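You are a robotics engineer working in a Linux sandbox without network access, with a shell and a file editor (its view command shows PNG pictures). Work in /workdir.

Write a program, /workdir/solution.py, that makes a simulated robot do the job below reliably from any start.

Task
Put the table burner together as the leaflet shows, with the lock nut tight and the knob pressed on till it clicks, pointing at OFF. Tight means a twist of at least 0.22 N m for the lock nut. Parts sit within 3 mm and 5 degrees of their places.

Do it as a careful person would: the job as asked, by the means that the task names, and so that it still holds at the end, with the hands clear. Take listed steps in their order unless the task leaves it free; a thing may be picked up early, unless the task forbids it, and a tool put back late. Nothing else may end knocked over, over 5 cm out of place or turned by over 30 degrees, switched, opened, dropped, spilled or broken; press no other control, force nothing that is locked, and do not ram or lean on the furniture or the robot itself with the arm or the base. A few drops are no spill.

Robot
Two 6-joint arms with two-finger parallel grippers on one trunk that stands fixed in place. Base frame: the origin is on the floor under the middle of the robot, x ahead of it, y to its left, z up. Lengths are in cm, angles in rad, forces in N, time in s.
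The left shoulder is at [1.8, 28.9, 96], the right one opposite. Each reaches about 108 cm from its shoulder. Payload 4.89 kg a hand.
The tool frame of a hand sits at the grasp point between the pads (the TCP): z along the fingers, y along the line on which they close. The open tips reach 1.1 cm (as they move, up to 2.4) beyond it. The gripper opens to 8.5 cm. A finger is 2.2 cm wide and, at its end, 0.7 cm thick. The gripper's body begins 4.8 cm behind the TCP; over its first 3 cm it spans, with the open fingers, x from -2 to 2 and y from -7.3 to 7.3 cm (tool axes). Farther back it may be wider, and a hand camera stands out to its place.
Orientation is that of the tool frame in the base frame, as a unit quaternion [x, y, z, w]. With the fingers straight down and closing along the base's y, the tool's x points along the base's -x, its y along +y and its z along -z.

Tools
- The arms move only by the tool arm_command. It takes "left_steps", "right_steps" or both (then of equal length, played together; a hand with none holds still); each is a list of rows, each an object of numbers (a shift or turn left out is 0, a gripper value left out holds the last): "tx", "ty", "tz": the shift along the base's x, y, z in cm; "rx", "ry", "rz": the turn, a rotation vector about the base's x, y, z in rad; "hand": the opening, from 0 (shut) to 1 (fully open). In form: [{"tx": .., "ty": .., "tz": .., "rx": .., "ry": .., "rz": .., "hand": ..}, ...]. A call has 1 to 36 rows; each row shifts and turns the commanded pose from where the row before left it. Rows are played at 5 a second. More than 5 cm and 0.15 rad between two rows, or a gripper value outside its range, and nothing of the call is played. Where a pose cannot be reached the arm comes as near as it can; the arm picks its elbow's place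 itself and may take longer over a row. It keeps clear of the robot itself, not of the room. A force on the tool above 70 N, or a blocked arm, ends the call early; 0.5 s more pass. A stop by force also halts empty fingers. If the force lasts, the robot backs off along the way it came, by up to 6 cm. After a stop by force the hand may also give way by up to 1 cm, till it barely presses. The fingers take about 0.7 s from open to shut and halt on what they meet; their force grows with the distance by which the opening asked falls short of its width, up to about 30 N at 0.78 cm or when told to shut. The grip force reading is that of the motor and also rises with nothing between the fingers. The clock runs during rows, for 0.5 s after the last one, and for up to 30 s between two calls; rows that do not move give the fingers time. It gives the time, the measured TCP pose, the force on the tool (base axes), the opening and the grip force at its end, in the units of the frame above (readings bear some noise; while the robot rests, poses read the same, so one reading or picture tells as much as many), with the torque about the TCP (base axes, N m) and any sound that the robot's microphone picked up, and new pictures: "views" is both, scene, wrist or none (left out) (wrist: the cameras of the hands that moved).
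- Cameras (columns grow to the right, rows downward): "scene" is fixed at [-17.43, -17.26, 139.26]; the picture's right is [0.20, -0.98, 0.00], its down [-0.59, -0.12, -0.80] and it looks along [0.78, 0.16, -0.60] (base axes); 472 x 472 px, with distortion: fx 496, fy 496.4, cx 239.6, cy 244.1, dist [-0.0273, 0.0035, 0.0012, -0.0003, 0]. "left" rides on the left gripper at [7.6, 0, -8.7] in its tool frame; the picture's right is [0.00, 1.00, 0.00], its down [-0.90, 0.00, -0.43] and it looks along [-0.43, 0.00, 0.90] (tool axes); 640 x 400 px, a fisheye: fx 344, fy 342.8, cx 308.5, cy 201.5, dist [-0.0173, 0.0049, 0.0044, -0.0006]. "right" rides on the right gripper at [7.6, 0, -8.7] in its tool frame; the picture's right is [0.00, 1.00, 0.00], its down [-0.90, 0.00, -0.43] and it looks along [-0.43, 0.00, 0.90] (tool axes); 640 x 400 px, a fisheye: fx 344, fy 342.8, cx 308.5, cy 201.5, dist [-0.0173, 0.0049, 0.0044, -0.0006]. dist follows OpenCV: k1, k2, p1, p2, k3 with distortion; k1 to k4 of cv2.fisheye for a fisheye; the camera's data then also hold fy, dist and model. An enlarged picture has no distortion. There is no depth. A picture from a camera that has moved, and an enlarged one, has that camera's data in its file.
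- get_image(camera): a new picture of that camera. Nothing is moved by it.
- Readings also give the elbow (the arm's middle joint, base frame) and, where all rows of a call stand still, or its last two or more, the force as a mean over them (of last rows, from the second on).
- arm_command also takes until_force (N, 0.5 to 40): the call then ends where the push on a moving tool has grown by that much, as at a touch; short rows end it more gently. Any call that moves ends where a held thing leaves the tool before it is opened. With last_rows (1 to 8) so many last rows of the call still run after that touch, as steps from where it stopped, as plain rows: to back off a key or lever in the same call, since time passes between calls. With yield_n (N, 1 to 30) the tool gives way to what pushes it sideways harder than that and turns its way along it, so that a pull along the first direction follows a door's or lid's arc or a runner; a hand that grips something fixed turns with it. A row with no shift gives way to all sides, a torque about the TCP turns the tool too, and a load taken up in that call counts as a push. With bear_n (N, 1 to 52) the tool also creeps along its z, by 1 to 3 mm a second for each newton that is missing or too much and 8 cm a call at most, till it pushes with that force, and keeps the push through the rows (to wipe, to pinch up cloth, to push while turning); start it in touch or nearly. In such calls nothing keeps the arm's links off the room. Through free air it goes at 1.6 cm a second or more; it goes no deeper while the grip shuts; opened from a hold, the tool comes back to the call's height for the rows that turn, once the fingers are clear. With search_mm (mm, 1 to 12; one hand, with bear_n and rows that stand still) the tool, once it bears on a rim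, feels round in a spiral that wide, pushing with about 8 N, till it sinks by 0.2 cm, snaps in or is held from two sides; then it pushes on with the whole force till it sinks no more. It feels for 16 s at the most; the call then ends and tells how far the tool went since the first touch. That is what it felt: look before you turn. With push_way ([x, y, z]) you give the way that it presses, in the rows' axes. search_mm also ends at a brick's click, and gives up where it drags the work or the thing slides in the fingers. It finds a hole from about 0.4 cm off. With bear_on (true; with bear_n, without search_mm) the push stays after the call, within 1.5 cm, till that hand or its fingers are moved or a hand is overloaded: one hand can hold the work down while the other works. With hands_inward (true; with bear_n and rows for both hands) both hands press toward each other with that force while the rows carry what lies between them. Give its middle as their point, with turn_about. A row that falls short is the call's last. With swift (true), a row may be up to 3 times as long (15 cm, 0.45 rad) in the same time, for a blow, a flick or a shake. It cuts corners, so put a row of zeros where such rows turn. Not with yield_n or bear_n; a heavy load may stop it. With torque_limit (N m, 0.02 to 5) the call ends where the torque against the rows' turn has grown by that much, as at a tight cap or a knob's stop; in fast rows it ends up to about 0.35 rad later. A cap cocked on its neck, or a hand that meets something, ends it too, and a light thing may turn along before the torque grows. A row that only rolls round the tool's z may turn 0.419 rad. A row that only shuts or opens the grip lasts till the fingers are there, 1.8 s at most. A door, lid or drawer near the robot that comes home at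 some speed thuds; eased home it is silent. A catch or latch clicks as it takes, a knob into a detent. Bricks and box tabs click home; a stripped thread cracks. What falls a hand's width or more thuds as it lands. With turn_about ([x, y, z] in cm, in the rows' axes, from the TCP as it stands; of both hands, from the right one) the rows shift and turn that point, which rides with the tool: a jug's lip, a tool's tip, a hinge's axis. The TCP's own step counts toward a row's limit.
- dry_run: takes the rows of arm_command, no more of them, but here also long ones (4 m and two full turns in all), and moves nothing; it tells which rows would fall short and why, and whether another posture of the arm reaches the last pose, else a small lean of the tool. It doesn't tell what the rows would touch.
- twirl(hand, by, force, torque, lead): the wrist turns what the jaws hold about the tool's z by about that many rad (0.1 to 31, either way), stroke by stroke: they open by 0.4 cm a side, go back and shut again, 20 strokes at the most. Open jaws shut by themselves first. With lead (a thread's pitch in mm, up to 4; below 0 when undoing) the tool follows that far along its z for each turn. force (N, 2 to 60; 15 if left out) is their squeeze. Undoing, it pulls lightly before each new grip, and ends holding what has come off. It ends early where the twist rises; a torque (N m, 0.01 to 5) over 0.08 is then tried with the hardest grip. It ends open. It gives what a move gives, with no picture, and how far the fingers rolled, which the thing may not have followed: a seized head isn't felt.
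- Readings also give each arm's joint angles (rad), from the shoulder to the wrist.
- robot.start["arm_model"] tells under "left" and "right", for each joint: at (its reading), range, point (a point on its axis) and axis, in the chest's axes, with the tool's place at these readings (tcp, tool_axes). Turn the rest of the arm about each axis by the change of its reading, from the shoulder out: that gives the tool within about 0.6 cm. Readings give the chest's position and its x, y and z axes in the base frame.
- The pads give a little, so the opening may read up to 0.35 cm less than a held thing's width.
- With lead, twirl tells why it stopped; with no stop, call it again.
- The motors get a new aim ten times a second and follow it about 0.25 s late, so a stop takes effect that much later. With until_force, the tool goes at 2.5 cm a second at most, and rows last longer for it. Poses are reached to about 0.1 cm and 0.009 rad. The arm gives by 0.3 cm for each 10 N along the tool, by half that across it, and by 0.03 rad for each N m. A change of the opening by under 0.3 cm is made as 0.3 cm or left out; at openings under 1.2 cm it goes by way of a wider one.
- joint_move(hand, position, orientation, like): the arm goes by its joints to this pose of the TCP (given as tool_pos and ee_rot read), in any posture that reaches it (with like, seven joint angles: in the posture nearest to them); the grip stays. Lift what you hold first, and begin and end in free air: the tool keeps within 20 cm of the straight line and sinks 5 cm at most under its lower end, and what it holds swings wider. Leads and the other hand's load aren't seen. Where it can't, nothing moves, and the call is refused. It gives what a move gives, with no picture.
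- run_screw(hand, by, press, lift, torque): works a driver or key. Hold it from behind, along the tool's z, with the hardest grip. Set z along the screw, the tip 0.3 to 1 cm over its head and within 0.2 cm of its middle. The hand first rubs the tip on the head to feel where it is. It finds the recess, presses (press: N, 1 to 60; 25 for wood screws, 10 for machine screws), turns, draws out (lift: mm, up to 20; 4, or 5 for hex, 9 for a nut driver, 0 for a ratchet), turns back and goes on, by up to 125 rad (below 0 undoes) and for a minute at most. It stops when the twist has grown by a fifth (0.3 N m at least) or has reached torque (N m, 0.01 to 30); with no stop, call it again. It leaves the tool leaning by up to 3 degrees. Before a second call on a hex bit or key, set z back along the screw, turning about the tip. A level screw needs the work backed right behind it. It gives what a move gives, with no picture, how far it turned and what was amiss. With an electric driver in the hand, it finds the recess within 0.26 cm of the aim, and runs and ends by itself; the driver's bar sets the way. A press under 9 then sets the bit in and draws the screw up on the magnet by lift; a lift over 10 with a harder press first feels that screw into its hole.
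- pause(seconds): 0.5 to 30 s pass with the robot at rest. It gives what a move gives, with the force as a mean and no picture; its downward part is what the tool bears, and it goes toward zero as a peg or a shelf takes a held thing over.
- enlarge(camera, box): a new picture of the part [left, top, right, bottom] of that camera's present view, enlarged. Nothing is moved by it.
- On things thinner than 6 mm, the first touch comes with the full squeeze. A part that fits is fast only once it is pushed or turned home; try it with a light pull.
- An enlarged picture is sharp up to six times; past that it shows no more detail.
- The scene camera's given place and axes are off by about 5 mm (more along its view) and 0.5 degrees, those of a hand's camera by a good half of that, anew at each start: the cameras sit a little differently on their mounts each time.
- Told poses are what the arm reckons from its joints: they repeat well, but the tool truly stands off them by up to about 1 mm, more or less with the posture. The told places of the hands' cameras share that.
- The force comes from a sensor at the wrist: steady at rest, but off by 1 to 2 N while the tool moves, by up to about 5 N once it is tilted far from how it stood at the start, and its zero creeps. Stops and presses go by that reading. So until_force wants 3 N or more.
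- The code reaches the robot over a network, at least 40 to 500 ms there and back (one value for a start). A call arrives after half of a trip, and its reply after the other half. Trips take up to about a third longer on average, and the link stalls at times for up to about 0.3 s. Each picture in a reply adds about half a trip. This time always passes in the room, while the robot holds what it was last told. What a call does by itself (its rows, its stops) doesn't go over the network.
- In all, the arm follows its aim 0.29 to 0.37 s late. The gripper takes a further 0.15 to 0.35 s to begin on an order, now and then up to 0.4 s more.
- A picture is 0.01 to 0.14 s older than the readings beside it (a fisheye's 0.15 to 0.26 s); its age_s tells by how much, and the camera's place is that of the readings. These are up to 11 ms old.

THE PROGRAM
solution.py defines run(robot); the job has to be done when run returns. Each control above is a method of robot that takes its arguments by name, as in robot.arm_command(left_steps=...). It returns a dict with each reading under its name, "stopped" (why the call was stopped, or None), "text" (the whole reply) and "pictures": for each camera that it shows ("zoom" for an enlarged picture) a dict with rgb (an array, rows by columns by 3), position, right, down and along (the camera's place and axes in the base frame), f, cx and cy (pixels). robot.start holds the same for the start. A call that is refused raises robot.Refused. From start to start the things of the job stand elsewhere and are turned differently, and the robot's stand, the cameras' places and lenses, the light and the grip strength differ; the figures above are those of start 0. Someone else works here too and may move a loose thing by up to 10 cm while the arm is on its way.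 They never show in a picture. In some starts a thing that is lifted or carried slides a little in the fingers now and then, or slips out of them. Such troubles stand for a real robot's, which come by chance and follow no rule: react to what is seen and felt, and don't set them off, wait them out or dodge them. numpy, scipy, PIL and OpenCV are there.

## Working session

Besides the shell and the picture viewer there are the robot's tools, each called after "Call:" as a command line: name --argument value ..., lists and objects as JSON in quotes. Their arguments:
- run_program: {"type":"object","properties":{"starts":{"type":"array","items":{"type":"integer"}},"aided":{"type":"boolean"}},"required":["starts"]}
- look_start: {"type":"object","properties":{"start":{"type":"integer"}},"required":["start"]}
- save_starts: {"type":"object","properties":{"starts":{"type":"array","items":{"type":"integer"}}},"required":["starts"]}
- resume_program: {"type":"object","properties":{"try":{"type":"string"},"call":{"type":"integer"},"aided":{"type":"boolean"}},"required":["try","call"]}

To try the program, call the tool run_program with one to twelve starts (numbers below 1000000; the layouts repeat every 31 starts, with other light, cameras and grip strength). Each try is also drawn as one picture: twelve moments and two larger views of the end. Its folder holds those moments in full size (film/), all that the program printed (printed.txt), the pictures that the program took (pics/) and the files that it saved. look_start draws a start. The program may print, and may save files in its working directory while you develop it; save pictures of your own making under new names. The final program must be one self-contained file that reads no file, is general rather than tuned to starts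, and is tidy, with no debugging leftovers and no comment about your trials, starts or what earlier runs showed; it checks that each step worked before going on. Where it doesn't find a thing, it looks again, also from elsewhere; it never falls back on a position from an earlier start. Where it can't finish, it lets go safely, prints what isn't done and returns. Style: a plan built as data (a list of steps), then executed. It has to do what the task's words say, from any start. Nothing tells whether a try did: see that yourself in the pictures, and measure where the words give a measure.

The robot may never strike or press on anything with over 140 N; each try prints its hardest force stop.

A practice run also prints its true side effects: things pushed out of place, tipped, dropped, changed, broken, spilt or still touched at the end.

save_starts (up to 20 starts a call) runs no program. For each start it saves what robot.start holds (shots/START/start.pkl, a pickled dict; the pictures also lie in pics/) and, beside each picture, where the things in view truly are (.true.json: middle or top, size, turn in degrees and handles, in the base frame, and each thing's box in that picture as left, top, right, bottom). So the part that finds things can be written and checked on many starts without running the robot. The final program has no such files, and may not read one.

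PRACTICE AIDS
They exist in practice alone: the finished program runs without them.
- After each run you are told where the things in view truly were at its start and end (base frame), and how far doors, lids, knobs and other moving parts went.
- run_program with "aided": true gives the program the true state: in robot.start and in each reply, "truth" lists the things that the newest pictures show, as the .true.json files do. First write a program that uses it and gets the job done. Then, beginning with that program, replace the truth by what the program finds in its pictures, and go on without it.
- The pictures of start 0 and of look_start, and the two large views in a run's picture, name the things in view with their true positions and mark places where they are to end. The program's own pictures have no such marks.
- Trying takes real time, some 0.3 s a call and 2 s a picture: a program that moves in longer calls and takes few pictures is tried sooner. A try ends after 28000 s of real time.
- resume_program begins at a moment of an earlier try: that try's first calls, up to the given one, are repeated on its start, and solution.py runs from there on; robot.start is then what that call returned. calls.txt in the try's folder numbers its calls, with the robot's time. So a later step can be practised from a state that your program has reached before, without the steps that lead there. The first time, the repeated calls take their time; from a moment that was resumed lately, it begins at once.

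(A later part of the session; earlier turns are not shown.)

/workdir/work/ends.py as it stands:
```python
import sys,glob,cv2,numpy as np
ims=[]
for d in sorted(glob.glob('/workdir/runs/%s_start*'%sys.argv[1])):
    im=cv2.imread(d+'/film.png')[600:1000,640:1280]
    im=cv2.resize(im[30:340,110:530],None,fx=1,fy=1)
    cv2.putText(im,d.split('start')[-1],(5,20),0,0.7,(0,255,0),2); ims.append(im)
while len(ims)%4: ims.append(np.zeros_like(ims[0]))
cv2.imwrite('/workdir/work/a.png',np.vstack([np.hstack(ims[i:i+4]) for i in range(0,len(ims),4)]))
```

Call:
run_program --starts '[1051,1052,1053,1054,1055,1056,1057,1058,1059,1060,1061,1062]'

```text
start 1051: the program ran to its end; ended at 823 s after 332 calls; force stops 0; side effects: none; picture: runs/038_start1051/film.png
truly, at the start (base frame, cm): burner body middle [57.2, -4.4, 78.8], turned -3.0 degrees; pan support middle [90.4, -1.0, 78.1], turned -175.0 degrees; pan support middle [90.0, 3.4, 78.1], turned -175.0 degrees; pan support middle [89.6, 7.7, 78.1], turned -175.0 degrees; pan support middle [89.2, 12.1, 78.1], turned -175.0 degrees; drip dish middle [32.9, 3.4, 74.7], turned -1.0 degrees; burner base middle [30.6, -14.0, 75.0], turned -5.0 degrees; small flame crown middle [75.4, -22.1, 75.0], turned -1.0 degrees; small enamel disc middle [83.5, -20.2, 74.7], turned 27.0 degrees; large flame crown middle [77.3, 5.4, 75.0], turned -2.0 degrees; enamel ring middle [77.3, -9.2, 74.7], turned 0.0 degrees; lock nut middle [40.6, -8.6, 74.6], turned -13.0 degrees; gas knob middle [41.5, -23.1, 75.1], turned 8.0 degrees; leaflet middle [54.3, 27.9, 87.3], turned -10.0 degrees; drying block middle [88.4, 5.4, 75.2], turned 5.0 degrees; hummus pot middle [101.0, 7.5, 75.0], turned 0.0 degrees
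truly, at the end (base frame, cm): burner body middle [57.2, -4.4, 78.8], turned -3.0 degrees; pan support middle [62.7, -9.0, 83.6], turned -48.0 degrees; pan support middle [63.2, 2.2, 83.6], turned 42.0 degrees; pan support middle [51.4, -8.5, 83.6], turned -138.0 degrees; pan support middle [51.9, 2.8, 83.6], turned 132.0 degrees; drip dish middle [57.3, -3.2, 80.7], turned 0.0 degrees; burner base middle [57.3, -3.1, 81.8], turned -3.0 degrees; small flame crown middle [57.3, -3.1, 83.5], turned 0.0 degrees; small enamel disc middle [57.3, -3.2, 84.6], turned 28.0 degrees; large flame crown middle [57.3, -3.2, 83.1], turned -2.0 degrees; enamel ring middle [57.3, -3.1, 84.3], turned 0.0 degrees; lock nut middle [57.3, -3.1, 81.9], turned -30.0 degrees; gas knob middle [56.7, -15.9, 81.4], turned -3.0 degrees; leaflet middle [54.3, 27.9, 87.3], turned -10.0 degrees
The burner base: it does not sit well in the fingers
The pan support: a move was stopped in row 7 (right hand): the held thing left the tool; the commanded pose is now the measured one

start 1052: the program ran to its end; ended at 851 s after 310 calls; force stops 0; side effects: none; picture: runs/038_start1052/film.png
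truly, at the start (base frame, cm): burner body middle [57.0, -7.1, 78.8], turned -3.0 degrees; pan support middle [90.2, -5.9, 78.1], turned 175.0 degrees; pan support middle [90.6, -1.5, 78.1], turned 175.0 degrees; pan support middle [91.0, 2.9, 78.1], turned 175.0 degrees; pan support middle [91.4, 7.3, 78.1], turned 175.0 degrees; drip dish middle [31.8, 4.8, 74.7], turned 6.0 degrees; burner base middle [30.5, -16.3, 75.0], turned 5.0 degrees; small flame crown middle [74.7, -22.7, 75.0], turned -13.0 degrees; small enamel disc middle [81.5, -22.4, 74.7], turned 10.0 degrees; large flame crown middle [78.0, 5.2, 75.0], turned 4.0 degrees; enamel ring middle [77.3, -9.2, 74.7], turned 0.0 degrees; lock nut middle [41.4, -11.3, 74.6], turned 0.0 degrees; gas knob middle [39.9, -17.3, 75.1], turned -2.0 degrees; leaflet middle [52.7, 28.3, 87.3], turned -6.0 degrees
truly, at the end (base frame, cm): burner body middle [57.0, -7.1, 78.8], turned -3.0 degrees; pan support middle [62.4, -11.8, 83.6], turned -48.0 degrees; pan support middle [62.9, -0.5, 83.6], turned 42.0 degrees; pan support middle [51.1, -11.2, 83.6], turned -138.0 degrees; pan support middle [51.7, 0.1, 83.6], turned 132.0 degrees; drip dish middle [57.0, -5.9, 80.7], turned 6.0 degrees; burner base middle [57.0, -5.8, 81.8], turned 4.0 degrees; small flame crown middle [57.0, -5.9, 83.5], turned -14.0 degrees; small enamel disc middle [57.0, -6.0, 84.6], turned 11.0 degrees; large flame crown middle [57.0, -5.8, 83.1], turned 3.0 degrees; enamel ring middle [57.0, -5.8, 84.3], turned 1.0 degrees; lock nut middle [57.0, -5.8, 81.9], turned -14.0 degrees; gas knob middle [56.4, -18.6, 81.4], turned -4.0 degrees; leaflet middle [52.7, 28.3, 87.3], turned -6.0 degrees
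The gas knob: it is not where it was

start 1053: the program ran to its end; ended at 611 s after 262 calls; force stops 1, the hardest at 71 N; side effects: none; picture: runs/038_start1053/film.png
truly, at the start (base frame, cm): burner body middle [58.4, -3.0, 78.8], turned 1.0 degrees; pan support middle [90.4, -10.0, 78.1], turned 179.0 degrees; pan support middle [90.5, -5.7, 78.1], turned 176.0 degrees; pan support middle [90.7, -1.4, 78.1], turned 179.0 degrees; pan support middle [90.8, 3.2, 78.1], turned 178.0 degrees; drip dish middle [31.0, 1.6, 74.7], turned 2.0 degrees; burner base middle [30.1, -15.6, 75.0], turned 7.0 degrees; small flame crown middle [66.4, -22.0, 75.0], turned -14.0 degrees; small enamel disc middle [83.2, -21.2, 74.7], turned 3.0 degrees; enamel ring middle [77.8, -10.8, 74.7], turned 0.0 degrees; lock nut middle [40.8, -13.6, 74.6], turned -17.0 degrees; gas knob middle [40.6, -19.0, 75.1], turned 8.0 degrees; leaflet middle [82.0, 9.2, 91.6], turned -119.0 degrees
truly, at the end (base frame, cm): burner body middle [58.4, -3.0, 78.8], turned 1.0 degrees; pan support middle [90.5, -10.0, 78.0], turned 178.0 degrees; pan support middle [90.7, -5.6, 78.0], turned 178.0 degrees; pan support middle [90.8, -1.2, 78.0], turned 178.0 degrees; pan support middle [90.9, 3.2, 78.0], turned 178.0 degrees; drip dish middle [58.4, -1.7, 80.7], turned 3.0 degrees; burner base middle [58.4, -1.7, 81.8], turned 6.0 degrees; small flame crown middle [58.4, -1.8, 83.5], turned -89.0 degrees; small enamel disc middle [58.4, -1.8, 84.6], turned 3.0 degrees; enamel ring middle [77.8, -10.8, 74.7], turned 0.0 degrees; lock nut middle [58.4, -1.8, 81.9], turned -66.0 degrees; gas knob middle [40.6, -19.0, 75.1], turned 8.0 degrees; leaflet middle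 [82.3, 13.8, 90.7], turned -103.0 degrees
truly, parts that move: pizza box inner wall turns from 90 (shut) to 0 (open) degrees: 0 at the start, 0 to 0 on the way, 0 at the end; pizza box right front ear turns from 90 (shut) to 0 (open) degrees: -0 at the start, -0 to -0 on the way, -0 at the end; pizza box wall top turns from 90 (shut) to 0 (open) degrees: -0 at the start, -0 to -0 on the way, -0 at the end
Looking around: a move was stopped in row 10 (right hand): the force on the tool passed its limit at 71 N (the readings are from after the stop); the commanded pose is now the measured one
The drip dish: the fingers did not close on it as they should
Stopped, as the large flame crown is not to be seen. Not done: large flame crown, enamel ring, gas knob, pan support, pan support, pan support, pan support.

start 1054: the program ran to its end; ended at 718 s after 306 calls; force stops 0; side effects: none; picture: runs/038_start1054/film.png
truly, at the start (base frame, cm): burner body middle [55.9, -10.0, 78.8], turned 3.0 degrees; pan support middle [90.3, -3.2, 78.1], turned 179.0 degrees; pan support middle [90.5, 1.2, 78.1], turned 179.0 degrees; pan support middle [90.6, 5.6, 78.1], turned 179.0 degrees; pan support middle [90.7, 10.0, 78.1], turned 179.0 degrees; drip dish middle [31.6, 1.5, 74.7], turned 6.0 degrees; burner base middle [31.0, -15.2, 75.0], turned 6.0 degrees; small flame crown middle [72.0, -21.0, 75.0], turned 0.0 degrees; small enamel disc middle [80.4, -21.8, 74.7], turned 9.0 degrees; large flame crown middle [75.5, 6.5, 75.0], turned -1.0 degrees; enamel ring middle [77.0, -8.8, 74.7], turned -4.0 degrees; lock nut middle [40.4, -11.8, 74.6], turned 0.0 degrees; gas knob middle [40.2, -19.8, 75.1], turned 0.0 degrees; leaflet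 middle [63.0, 26.5, 87.3], turned -6.0 degrees
truly, at the end (base frame, cm): burner body middle [55.9, -10.0, 78.8], turned 3.0 degrees; pan support middle [61.7, -14.1, 83.6], turned -42.0 degrees; pan support middle [61.2, -2.8, 83.6], turned 48.0 degrees; pan support middle [50.5, -14.7, 83.6], turned -132.0 degrees; pan support middle [49.9, -3.4, 83.6], turned 138.0 degrees; drip dish middle [55.9, -8.7, 80.7], turned 8.0 degrees; burner base middle [55.9, -8.7, 81.8], turned 7.0 degrees; small flame crown middle [55.9, -8.8, 83.5], turned 1.0 degrees; small enamel disc middle [55.9, -8.8, 84.6], turned 11.0 degrees; large flame crown middle [55.9, -8.7, 83.1], turned -1.0 degrees; enamel ring middle [55.9, -8.6, 84.3], turned -3.0 degrees; lock nut middle [55.9, -8.7, 81.9], turned -19.0 degrees; gas knob middle [56.5, -21.5, 81.4], turned 3.0 degrees; leaflet middle [63.0, 26.5, 87.3], turned -6.0 degrees

start 1055: the program ran to its end; ended at 790 s after 306 calls; force stops 0; side effects: none; picture: runs/038_start1055/film.png
truly, at the start (base frame, cm): burner body middle [56.5, -5.4, 78.8], turned 2.0 degrees; pan support middle [89.8, -19.9, 78.1], turned 174.0 degrees; pan support middle [90.2, -15.5, 78.1], turned 174.0 degrees; pan support middle [90.6, -11.1, 78.1], turned 174.0 degrees; pan support middle [91.1, -6.7, 78.1], turned 174.0 degrees; drip dish middle [31.6, 2.2, 74.7], turned 4.0 degrees; burner base middle [29.1, -18.9, 75.0], turned -11.0 degrees; small flame crown middle [74.5, -18.7, 75.0], turned -16.0 degrees; small enamel disc middle [80.9, -19.5, 74.7], turned 5.0 degrees; large flame crown middle [79.6, 6.0, 75.0], turned -1.0 degrees; enamel ring middle [76.8, -8.0, 74.7], turned -2.0 degrees; lock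 nut middle [41.2, -12.7, 74.6], turned 8.0 degrees; gas knob middle [40.3, -21.3, 75.1], turned -9.0 degrees; leaflet middle [49.9, 24.6, 87.3], turned 0.0 degrees; drying block middle [89.1, -13.2, 75.2], turned -6.0 degrees
truly, at the end (base frame, cm): burner body middle [56.5, -5.4, 78.8], turned 2.0 degrees; pan support middle [62.3, -9.6, 83.6], turned -43.0 degrees; pan support middle [62.0, 1.7, 83.7], turned 47.0 degrees; pan support middle [51.1, -10.0, 83.6], turned -133.0 degrees; pan support middle [50.7, 1.3, 83.6], turned 137.0 degrees; drip dish middle [56.5, -4.2, 80.7], turned 4.0 degrees; burner base middle [56.4, -4.2, 81.8], turned -11.0 degrees; small flame crown middle [56.5, -4.2, 83.5], turned -16.0 degrees; small enamel disc middle [56.5, -4.3, 84.6], turned 6.0 degrees; large flame crown middle [56.5, -4.1, 83.1], turned -1.0 degrees; enamel ring middle [56.5, -4.1, 84.3], turned -1.0 degrees; lock nut middle [56.5, -4.2, 81.9], turned -8.0 degrees; gas knob middle [56.9, -17.0, 81.4], turned 1.0 degrees; leaflet middle [49.9, 24.6, 87.3], turned 0.0 degrees

start 1056: the program ran to its end; ended at 749 s after 302 calls; force stops 0; side effects: none; picture: runs/038_start1056/film.png
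truly, at the start (base frame, cm): burner body middle [56.7, -7.5, 78.8], turned -1.0 degrees; pan support middle [91.5, -18.3, 78.1], turned -170.0 degrees; pan support middle [90.8, -13.9, 78.1], turned -170.0 degrees; pan support middle [90.1, -9.6, 78.1], turned -170.0 degrees; pan support middle [89.4, -5.3, 78.1], turned -170.0 degrees; drip dish middle [34.3, 3.6, 74.7], turned 6.0 degrees; burner base middle [28.8, -14.9, 75.0], turned -9.0 degrees; small flame crown middle [72.4, -22.3, 75.0], turned -11.0 degrees; small enamel disc middle [79.3, -22.2, 74.7], turned -18.0 degrees; large flame crown middle [77.2, 3.9, 75.0], turned -1.0 degrees; enamel ring middle [76.7, -10.6, 74.7], turned 1.0 degrees; lock nut middle [39.9, -11.3, 74.6], turned 3.0 degrees; gas knob middle [40.3, -16.5, 75.1], turned 2.0 degrees; leaflet middle [61.1, 24.4, 87.3], turned 0.0 degrees; drying block middle [89.1, -12.0, 75.2], turned 10.0 degrees
truly, at the end (base frame, cm): burner body middle [56.7, -7.5, 78.8], turned -1.0 degrees; pan support middle [62.4, -11.9, 83.6], turned -46.0 degrees; pan support middle [62.5, -0.6, 83.6], turned 44.0 degrees; pan support middle [51.0, -11.7, 83.6], turned -136.0 degrees; pan support middle [51.2, -0.5, 83.6], turned 134.0 degrees; drip dish middle [56.8, -6.2, 80.7], turned 8.0 degrees; burner base middle [56.7, -6.2, 81.8], turned -9.0 degrees; small flame crown middle [56.8, -6.3, 83.5], turned -11.0 degrees; small enamel disc middle [56.7, -6.3, 84.6], turned -16.0 degrees; large flame crown middle [56.7, -6.2, 83.1], turned 0.0 degrees; enamel ring middle [56.7, -6.2, 84.3], turned 1.0 degrees; lock nut middle [56.8, -6.2, 81.9], turned 15.0 degrees; gas knob middle [56.5, -19.0, 81.4], turned -3.0 degrees; leaflet middle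 [61.1, 24.4, 87.3], turned 0.0 degrees

start 1057: the program ran to its end; ended at 873 s after 344 calls; force stops 0; side effects: none; picture: runs/038_start1057/film.png
truly, at the start (base frame, cm): burner body middle [56.9, -3.7, 78.8], turned 4.0 degrees; pan support middle [91.3, -8.8, 78.1], turned -178.0 degrees; pan support middle [91.2, -4.4, 78.1], turned -178.0 degrees; pan support middle [91.1, 0.0, 78.1], turned -178.0 degrees; pan support middle [91.0, 4.4, 78.1], turned -178.0 degrees; drip dish middle [31.7, 3.8, 74.7], turned -2.0 degrees; burner base middle [31.0, -14.4, 75.0], turned 2.0 degrees; small flame crown middle [66.1, -23.5, 75.0], turned 1.0 degrees; small enamel disc middle [83.6, -19.8, 74.7], turned 20.0 degrees; large flame crown middle [78.2, 4.9, 75.0], turned 8.0 degrees; enamel ring middle [77.3, -9.2, 74.7], turned 0.0 degrees; lock nut middle [41.1, -10.8, 74.6], turned -6.0 degrees; gas knob middle [51.1, -23.4, 75.1], turned -8.0 degrees; leaflet middle [49.2, 24.8, 87.3], turned 0.0 degrees
truly, at the end (base frame, cm): burner body middle [56.9, -3.7, 78.8], turned 4.0 degrees; pan support middle [62.9, -7.6, 83.6], turned -41.0 degrees; pan support middle [62.0, 3.6, 83.6], turned 49.0 degrees; pan support middle [51.7, -8.6, 83.6], turned -131.0 degrees; pan support middle [50.8, 2.7, 83.6], turned 139.0 degrees; drip dish middle [56.8, -2.4, 80.7], turned -3.0 degrees; burner base middle [56.9, -2.5, 81.8], turned 6.0 degrees; small flame crown middle [56.9, -2.5, 83.5], turned -58.0 degrees; small enamel disc middle [56.9, -2.5, 84.6], turned 21.0 degrees; large flame crown middle [56.8, -2.5, 83.1], turned 9.0 degrees; enamel ring middle [56.8, -2.5, 84.3], turned 0.0 degrees; lock nut middle [56.8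, -2.5, 81.9], turned -26.0 degrees; gas knob middle [57.9, -15.2, 81.4], turned 4.0 degrees; leaflet middle [49.2, 24.8, 87.3], turned 0.0 degrees
The enamel ring: a move was stopped in row 4 (right hand): the held thing left the tool; the commanded pose is now the measured one

start 1058: the program ran to its end; ended at 704 s after 301 calls; force stops 0; side effects: none; picture: runs/038_start1058/film.png
truly, at the start (base frame, cm): burner body middle [56.5, -8.3, 78.8], turned -5.0 degrees; pan support middle [90.5, -8.5, 78.1], turned -175.0 degrees; pan support middle [90.2, -4.1, 78.1], turned -175.0 degrees; pan support middle [89.8, 0.3, 78.1], turned -175.0 degrees; pan support middle [89.4, 4.7, 78.1], turned -175.0 degrees; drip dish middle [30.8, 1.6, 74.7], turned -4.0 degrees; burner base middle [29.1, -17.0, 75.0], turned 14.0 degrees; small flame crown middle [73.7, -22.3, 75.0], turned 14.0 degrees; small enamel disc middle [83.2, -21.9, 74.7], turned 9.0 degrees; large flame crown middle [76.6, 4.4, 75.0], turned -3.0 degrees; enamel ring middle [77.2, -10.5, 74.7], turned 1.0 degrees; lock nut middle [39.9, -11.5, 74.6], turned -6.0 degrees; gas knob middle [40.4, -18.8, 75.1], turned 1.0 degrees; leaflet middle [62.1, 27.4, 87.3], turned -6.0 degrees
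truly, at the end (base frame, cm): burner body middle [56.5, -8.3, 78.8], turned -5.0 degrees; pan support middle [61.8, -13.2, 83.6], turned -50.0 degrees; pan support middle [62.8, -1.9, 83.7], turned 40.0 degrees; pan support middle [50.5, -12.2, 83.6], turned -140.0 degrees; pan support middle [51.5, -1.0, 83.6], turned 130.0 degrees; drip dish middle [56.7, -7.1, 80.7], turned -4.0 degrees; burner base middle [56.6, -7.1, 81.8], turned 15.0 degrees; small flame crown middle [56.6, -7.1, 83.5], turned 16.0 degrees; small enamel disc middle [56.6, -7.2, 84.6], turned 12.0 degrees; large flame crown middle [56.6, -7.1, 83.1], turned -2.0 degrees; enamel ring middle [56.7, -7.1, 84.3], turned 0.0 degrees; lock nut middle [56.6, -7.1, 81.9], turned -25.0 degrees; gas knob middle [55.5, -19.8, 81.4], turned -6.0 degrees; leaflet middle [62.1, 27.4, 87.3], turned -6.0 degrees

start 1059: the program ran to its end; ended at 752 s after 302 calls; force stops 0; side effects: none; picture: runs/038_start1059/film.png
truly, at the start (base frame, cm): burner body middle [57.7, -6.2, 78.8], turned 2.0 degrees; pan support middle [93.0, -13.3, 78.1], turned -177.0 degrees; pan support middle [92.8, -9.0, 78.1], turned -177.0 degrees; pan support middle [92.6, -4.6, 78.1], turned -177.0 degrees; pan support middle [92.4, -0.2, 78.1], turned -177.0 degrees; drip dish middle [30.5, 6.5, 74.7], turned 2.0 degrees; burner base middle [28.4, -15.8, 75.0], turned -6.0 degrees; small flame crown middle [73.3, -21.1, 75.0], turned -5.0 degrees; small enamel disc middle [79.3, -20.7, 74.7], turned 8.0 degrees; large flame crown middle [79.2, 4.0, 75.0], turned -2.0 degrees; enamel ring middle [77.3, -9.2, 74.7], turned 0.0 degrees; lock nut middle [40.5, -12.8, 74.6], turned 4.0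 degrees; gas knob middle [38.4, -21.5, 75.1], turned 5.0 degrees; leaflet middle [61.3, 26.5, 87.3], turned 0.0 degrees
truly, at the end (base frame, cm): burner body middle [57.7, -6.2, 78.8], turned 2.0 degrees; pan support middle [63.5, -10.4, 83.6], turned -43.0 degrees; pan support middle [63.1, 0.9, 83.7], turned 47.0 degrees; pan support middle [52.3, -10.8, 83.6], turned -133.0 degrees; pan support middle [51.8, 0.5, 83.7], turned 137.0 degrees; drip dish middle [57.6, -5.0, 80.7], turned 2.0 degrees; burner base middle [57.7, -4.9, 81.8], turned -5.0 degrees; small flame crown middle [57.7, -4.9, 83.5], turned -5.0 degrees; small enamel disc middle [57.7, -5.0, 84.6], turned 10.0 degrees; large flame crown middle [57.7, -5.0, 83.1], turned -17.0 degrees; enamel ring middle [57.7, -4.9, 84.3], turned 0.0 degrees; lock nut middle [57.7, -5.0, 81.9], turned -13.0 degrees; gas knob middle [58.1, -17.8, 81.4], turned 1.0 degrees; leaflet middle [61.3, 26.5, 87.3], turned 0.0 degrees

start 1060: the program ran to its end; ended at 779 s after 301 calls; force stops 0; side effects: none; picture: runs/038_start1060/film.png
truly, at the start (base frame, cm): burner body middle [55.5, -4.5, 78.8], turned -1.0 degrees; pan support middle [89.9, -10.4, 78.1], turned 173.0 degrees; pan support middle [90.4, -6.1, 78.1], turned 173.0 degrees; pan support middle [91.0, -1.7, 78.1], turned 173.0 degrees; pan support middle [91.5, 2.7, 78.1], turned 173.0 degrees; drip dish middle [32.3, 3.6, 74.7], turned -12.0 degrees; burner base middle [28.0, -18.1, 75.0], turned -5.0 degrees; small flame crown middle [71.3, -20.9, 75.0], turned -19.0 degrees; small enamel disc middle [80.6, -22.0, 74.7], turned 20.0 degrees; large flame crown middle [75.5, 5.7, 75.0], turned -1.0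 degrees; enamel ring middle [76.3, -9.9, 74.7], turned -7.0 degrees; lock nut middle [39.6, -14.2, 74.6], turned -6.0 degrees; gas knob middle [39.1, -23.3, 75.1], turned -4.0 degrees; leaflet middle [56.8, 25.8, 87.3], turned -4.0 degrees
truly, at the end (base frame, cm): burner body middle [55.5, -4.5, 78.8], turned -1.0 degrees; pan support middle [61.1, -9.0, 83.6], turned -46.0 degrees; pan support middle [61.3, 2.3, 83.6], turned 44.0 degrees; pan support middle [49.8, -8.8, 83.6], turned -136.0 degrees; pan support middle [50.0, 2.5, 83.6], turned 134.0 degrees; drip dish middle [55.5, -3.3, 80.7], turned -12.0 degrees; burner base middle [55.6, -3.2, 81.8], turned -4.0 degrees; small flame crown middle [55.5, -3.3, 83.5], turned -17.0 degrees; small enamel disc middle [55.5, -3.4, 84.6], turned 20.0 degrees; large flame crown middle [55.6, -3.3, 83.1], turned -3.0 degrees; enamel ring middle [55.6, -3.2, 84.3], turned -5.0 degrees; lock nut middle [55.5, -3.3, 81.9], turned -22.0 degrees; gas knob middle [55.3, -16.1, 81.4], turned -1.0 degrees; leaflet middle [56.8, 25.8, 87.3], turned -4.0 degrees

start 1061: the program ran to its end; ended at 721 s after 310 calls; force stops 0; side effects: none; picture: runs/038_start1061/film.png
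truly, at the start (base frame, cm): burner body middle [55.4, -6.2, 78.8], turned 1.0 degrees; pan support middle [89.9, -6.3, 78.1], turned 174.0 degrees; pan support middle [90.3, -1.9, 78.1], turned 174.0 degrees; pan support middle [90.8, 2.5, 78.1], turned 174.0 degrees; pan support middle [91.2, 6.9, 78.1], turned 174.0 degrees; drip dish middle [31.1, 2.0, 74.7], turned 8.0 degrees; burner base middle [29.7, -17.5, 75.0], turned 19.0 degrees; small flame crown middle [71.7, -18.0, 75.0], turned 20.0 degrees; small enamel disc middle [85.3, -20.5, 74.7], turned -31.0 degrees; large flame crown middle [75.7, 6.0, 75.0], turned 0.0 degrees; enamel ring middle [76.6, -7.4, 74.7], turned -3.0 degrees; lock nut middle [40.3, -14.4, 74.6], turned -3.0 degrees; gas knob middle [40.2, -20.7, 75.1], turned 3.0 degrees; leaflet middle [58.0, 26.4, 87.3], turned 1.0 degrees; drying block middle [89.2, 0.4, 75.2], turned -6.0 degrees
truly, at the end (base frame, cm): burner body middle [55.4, -6.2, 78.8], turned 1.0 degrees; pan support middle [61.1, -10.5, 83.6], turned -44.0 degrees; pan support middle [61.0, 0.8, 83.6], turned 46.0 degrees; pan support middle [49.9, -10.6, 83.6], turned -134.0 degrees; pan support middle [49.8, 0.7, 83.6], turned 136.0 degrees; drip dish middle [55.4, -4.9, 80.7], turned 9.0 degrees; burner base middle [55.5, -4.9, 81.8], turned 19.0 degrees; small flame crown middle [55.4, -5.0, 83.5], turned 19.0 degrees; small enamel disc middle [55.4, -5.0, 84.6], turned -33.0 degrees; large flame crown middle [55.5, -4.9, 83.1], turned 14.0 degrees; enamel ring middle [55.5, -4.9, 84.3], turned -1.0 degrees; lock nut middle [55.4, -4.9, 81.9], turned -17.0 degrees; gas knob middle [55.5, -17.7, 81.4], turned 0.0 degrees; leaflet middle [58.0, 26.4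, 87.3], turned 1.0 degrees

start 1062: the program ran to its end; ended at 838 s after 312 calls; force stops 0; side effects: none; picture: runs/038_start1062/film.png
truly, at the start (base frame, cm): burner body middle [57.5, -4.8, 78.8], turned 1.0 degrees; pan support middle [90.7, -4.0, 78.1], turned -175.0 degrees; pan support middle [90.3, 0.4, 78.1], turned -175.0 degrees; pan support middle [89.9, 4.8, 78.1], turned -175.0 degrees; pan support middle [89.6, 9.1, 78.1], turned -175.0 degrees; drip dish middle [33.1, 7.5, 74.7], turned 9.0 degrees; burner base middle [30.0, -16.1, 75.0], turned 12.0 degrees; small flame crown middle [74.5, -21.8, 75.0], turned 5.0 degrees; small enamel disc middle [85.9, -21.4, 74.7], turned -28.0 degrees; large flame crown middle [77.3, 6.0, 75.0], turned 6.0 degrees; enamel ring middle [77.3, -9.2, 74.7], turned 0.0 degrees; lock nut middle [42.1, -10.9, 74.6], turned -31.0 degrees; gas knob middle [40.6, -16.9, 75.1], turned 16.0 degrees; leaflet middle [65.5, 25.3, 87.3], turned -2.0 degrees
truly, at the end (base frame, cm): burner body middle [57.5, -4.8, 78.8], turned 1.0 degrees; pan support middle [63.2, -9.1, 83.6], turned -44.0 degrees; pan support middle [63.0, 2.1, 83.6], turned 46.0 degrees; pan support middle [51.9, -9.2, 83.6], turned -134.0 degrees; pan support middle [51.8, 2.1, 83.6], turned 136.0 degrees; drip dish middle [57.4, -3.6, 80.7], turned 9.0 degrees; burner base middle [57.5, -3.5, 81.8], turned 12.0 degrees; small flame crown middle [57.4, -3.6, 83.5], turned 4.0 degrees; small enamel disc middle [57.4, -3.7, 84.6], turned -30.0 degrees; large flame crown middle [57.5, -3.6, 83.1], turned -2.0 degrees; enamel ring middle [57.5, -3.5, 84.3], turned 1.0 degrees; lock nut middle [57.4, -3.5,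 81.9], turned -44.0 degrees; gas knob middle [57.6, -16.3, 81.4], turned -2.0 degrees; leaflet middle [65.5, 25.3, 87.3], turned -2.0 degrees
The large flame crown: a move was stopped in row 4 (right hand): the held thing left the tool; the commanded pose is now the measured one
```

```bash
cd /workdir && rm -rf src_v7 && cp -r src src_v7 && python3 work/ends.py 038; head -30 runs/038_start1053/calls.txt; ls runs/038_start1053/pics | head -60 | tr '\n' ' '
```

```text
1 3.1 s arm_command
2 5.8 s arm_command
3 7.6 s arm_command
4 7.7 s get_image
5 10.6 s arm_command
6 10.8 s enlarge
7 14.7 s arm_command
8 14.8 s enlarge
9 17.4 s arm_command
10 17.6 s enlarge
11 21.4 s arm_command
12 21.5 s enlarge
13 24.3 s arm_command
14 24.4 s enlarge
15 31.9 s arm_command
16 32.0 s get_image
17 34.1 s enlarge
18 36.9 s enlarge
19 38.3 s enlarge
20 39.0 s enlarge
21 39.6 s enlarge
22 40.9 s enlarge
23 41.5 s enlarge
24 42.9 s enlarge
25 44.4 s enlarge
26 48.4 s arm_command
27 48.5 s get_image
28 50.3 s enlarge
29 51.1 s enlarge
30 53.3 s enlarge
000_left.json 000_left.png 000_right.json 000_right.png 000_scene.json 000_scene.png 005_right.json 005_right.png 007_zoom.json 007_zoom.png 010_zoom.json 010_zoom.png 012_zoom.json 012_zoom.png 015_zoom.json 015_zoom.png 017_zoom.json 017_zoom.png 020_right.json 020_right.png 021_zoom.json 021_zoom.png 022_zoom.json 022_zoom.png 024_zoom.json 024_zoom.png 025_zoom.json 025_zoom.png 026_zoom.json 026_zoom.png 027_zoom.json 027_zoom.png 028_zoom.json 028_zoom.png 029_zoom.json 029_zoom.png 031_zoom.json 031_zoom.png 034_right.json 034_right.png 035_zoom.json 035_zoom.png 036_zoom.json 036_zoom.png 037_zoom.json 037_zoom.png 038_zoom.json 038_zoom.png 041_right.json 041_right.png 042_zoom.json 042_zoom.png 043_zoom.json 043_zoom.png 045_zoom.json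 045_zoom.png 046_zoom.json 046_zoom.png 049_right.json 049_right.png 
```

View /workdir/work/a.png

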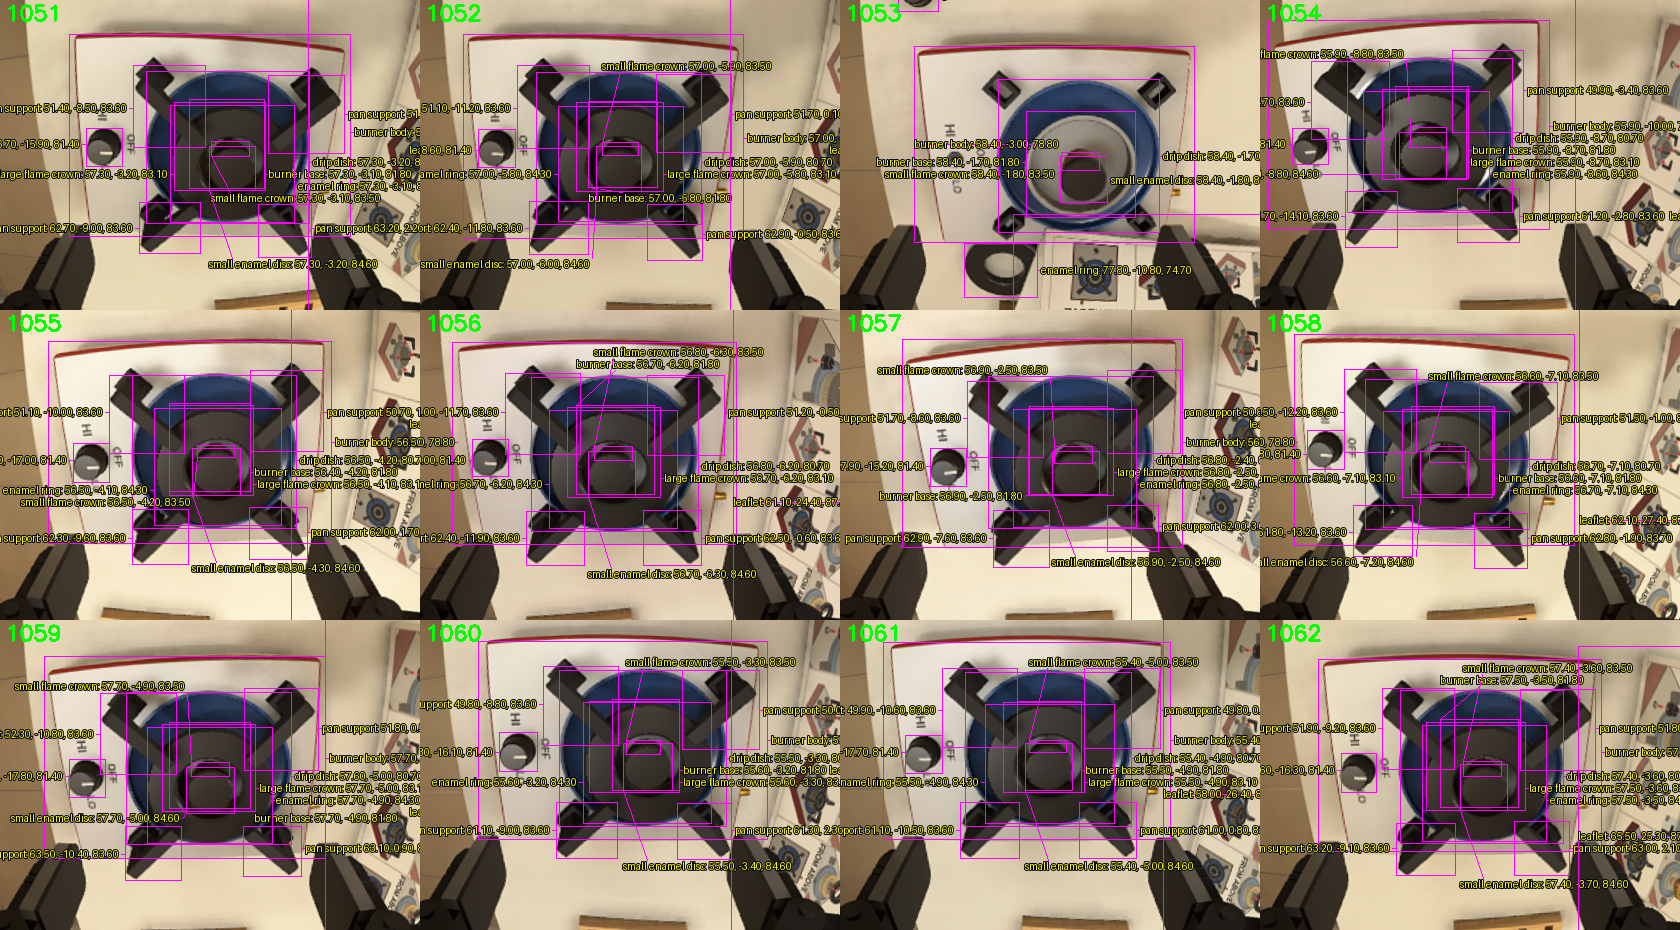

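View /workdir/runs/038_start1053/film.png

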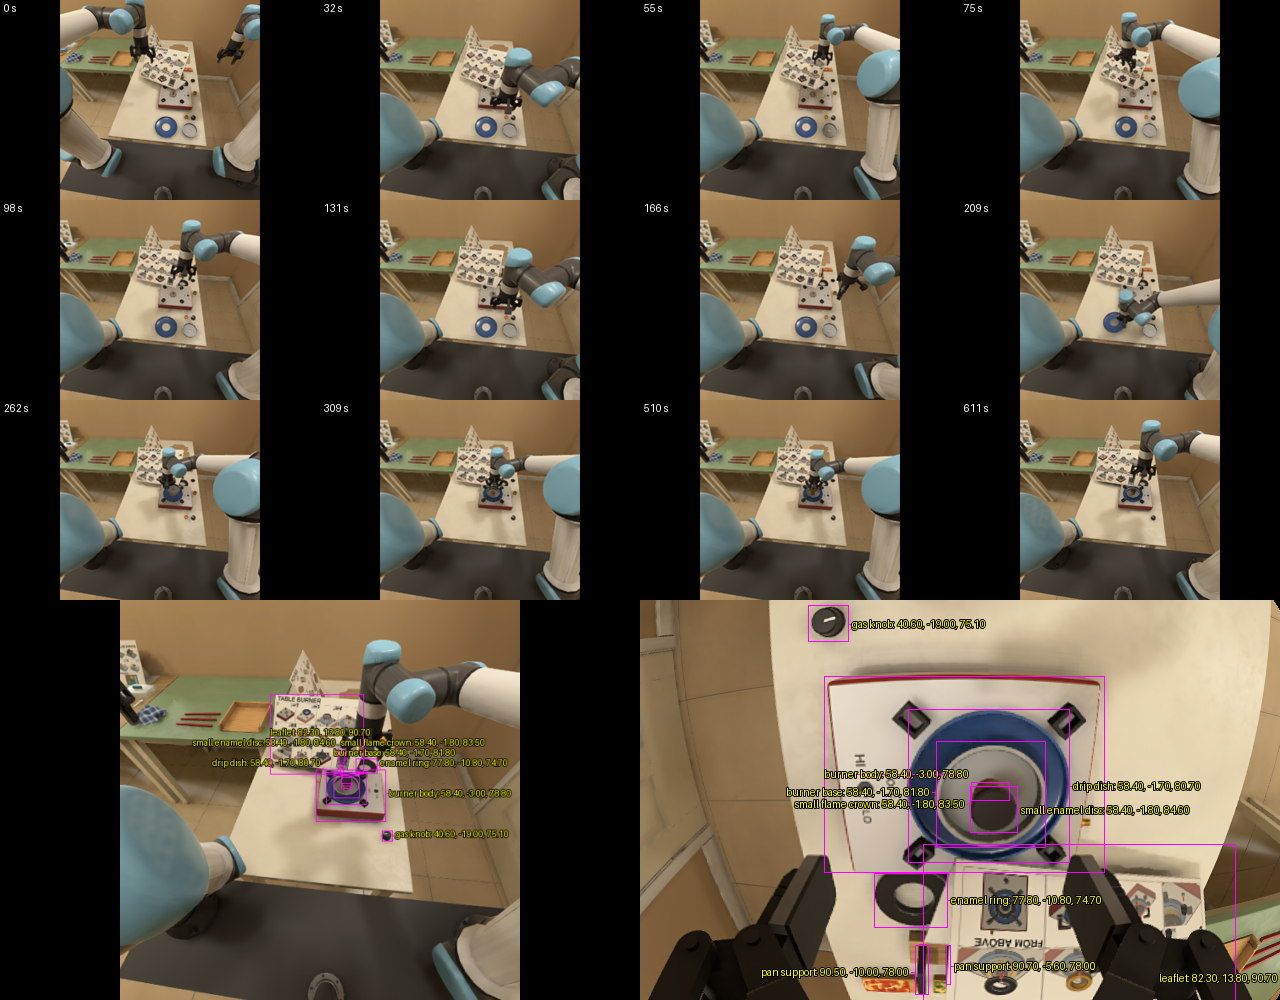

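```bash
cd /workdir && cmp solution.py runs/038_start1062/solution.py && echo "same as tried" && grep -n "^import\|^from" solution.py && grep -l "tight\|does not click" runs/038_*/printed.txt | wc -l && tail -12 solution.py
```

```text
same as tried
5:from dataclasses import dataclass, replace
6:from functools import partial
7:from itertools import chain, islice, product
9:import cv2
10:import numpy as np
11:from scipy.ndimage import maximum_filter, minimum_filter
12:from scipy.optimize import least_squares
13:from scipy.spatial.transform import Rotation
0
                self.back_off()


def run(robot):
    job = Job(robot)
    try:
        job.prepare()
        for step in PLAN:
            job.carry_out(step)
    except Failure as failure:
        print(f"Stopped, as {failure}. Not done: {', '.join(step.part for step in PLAN if step not in job.done)}.")
    job.wind_up()
```

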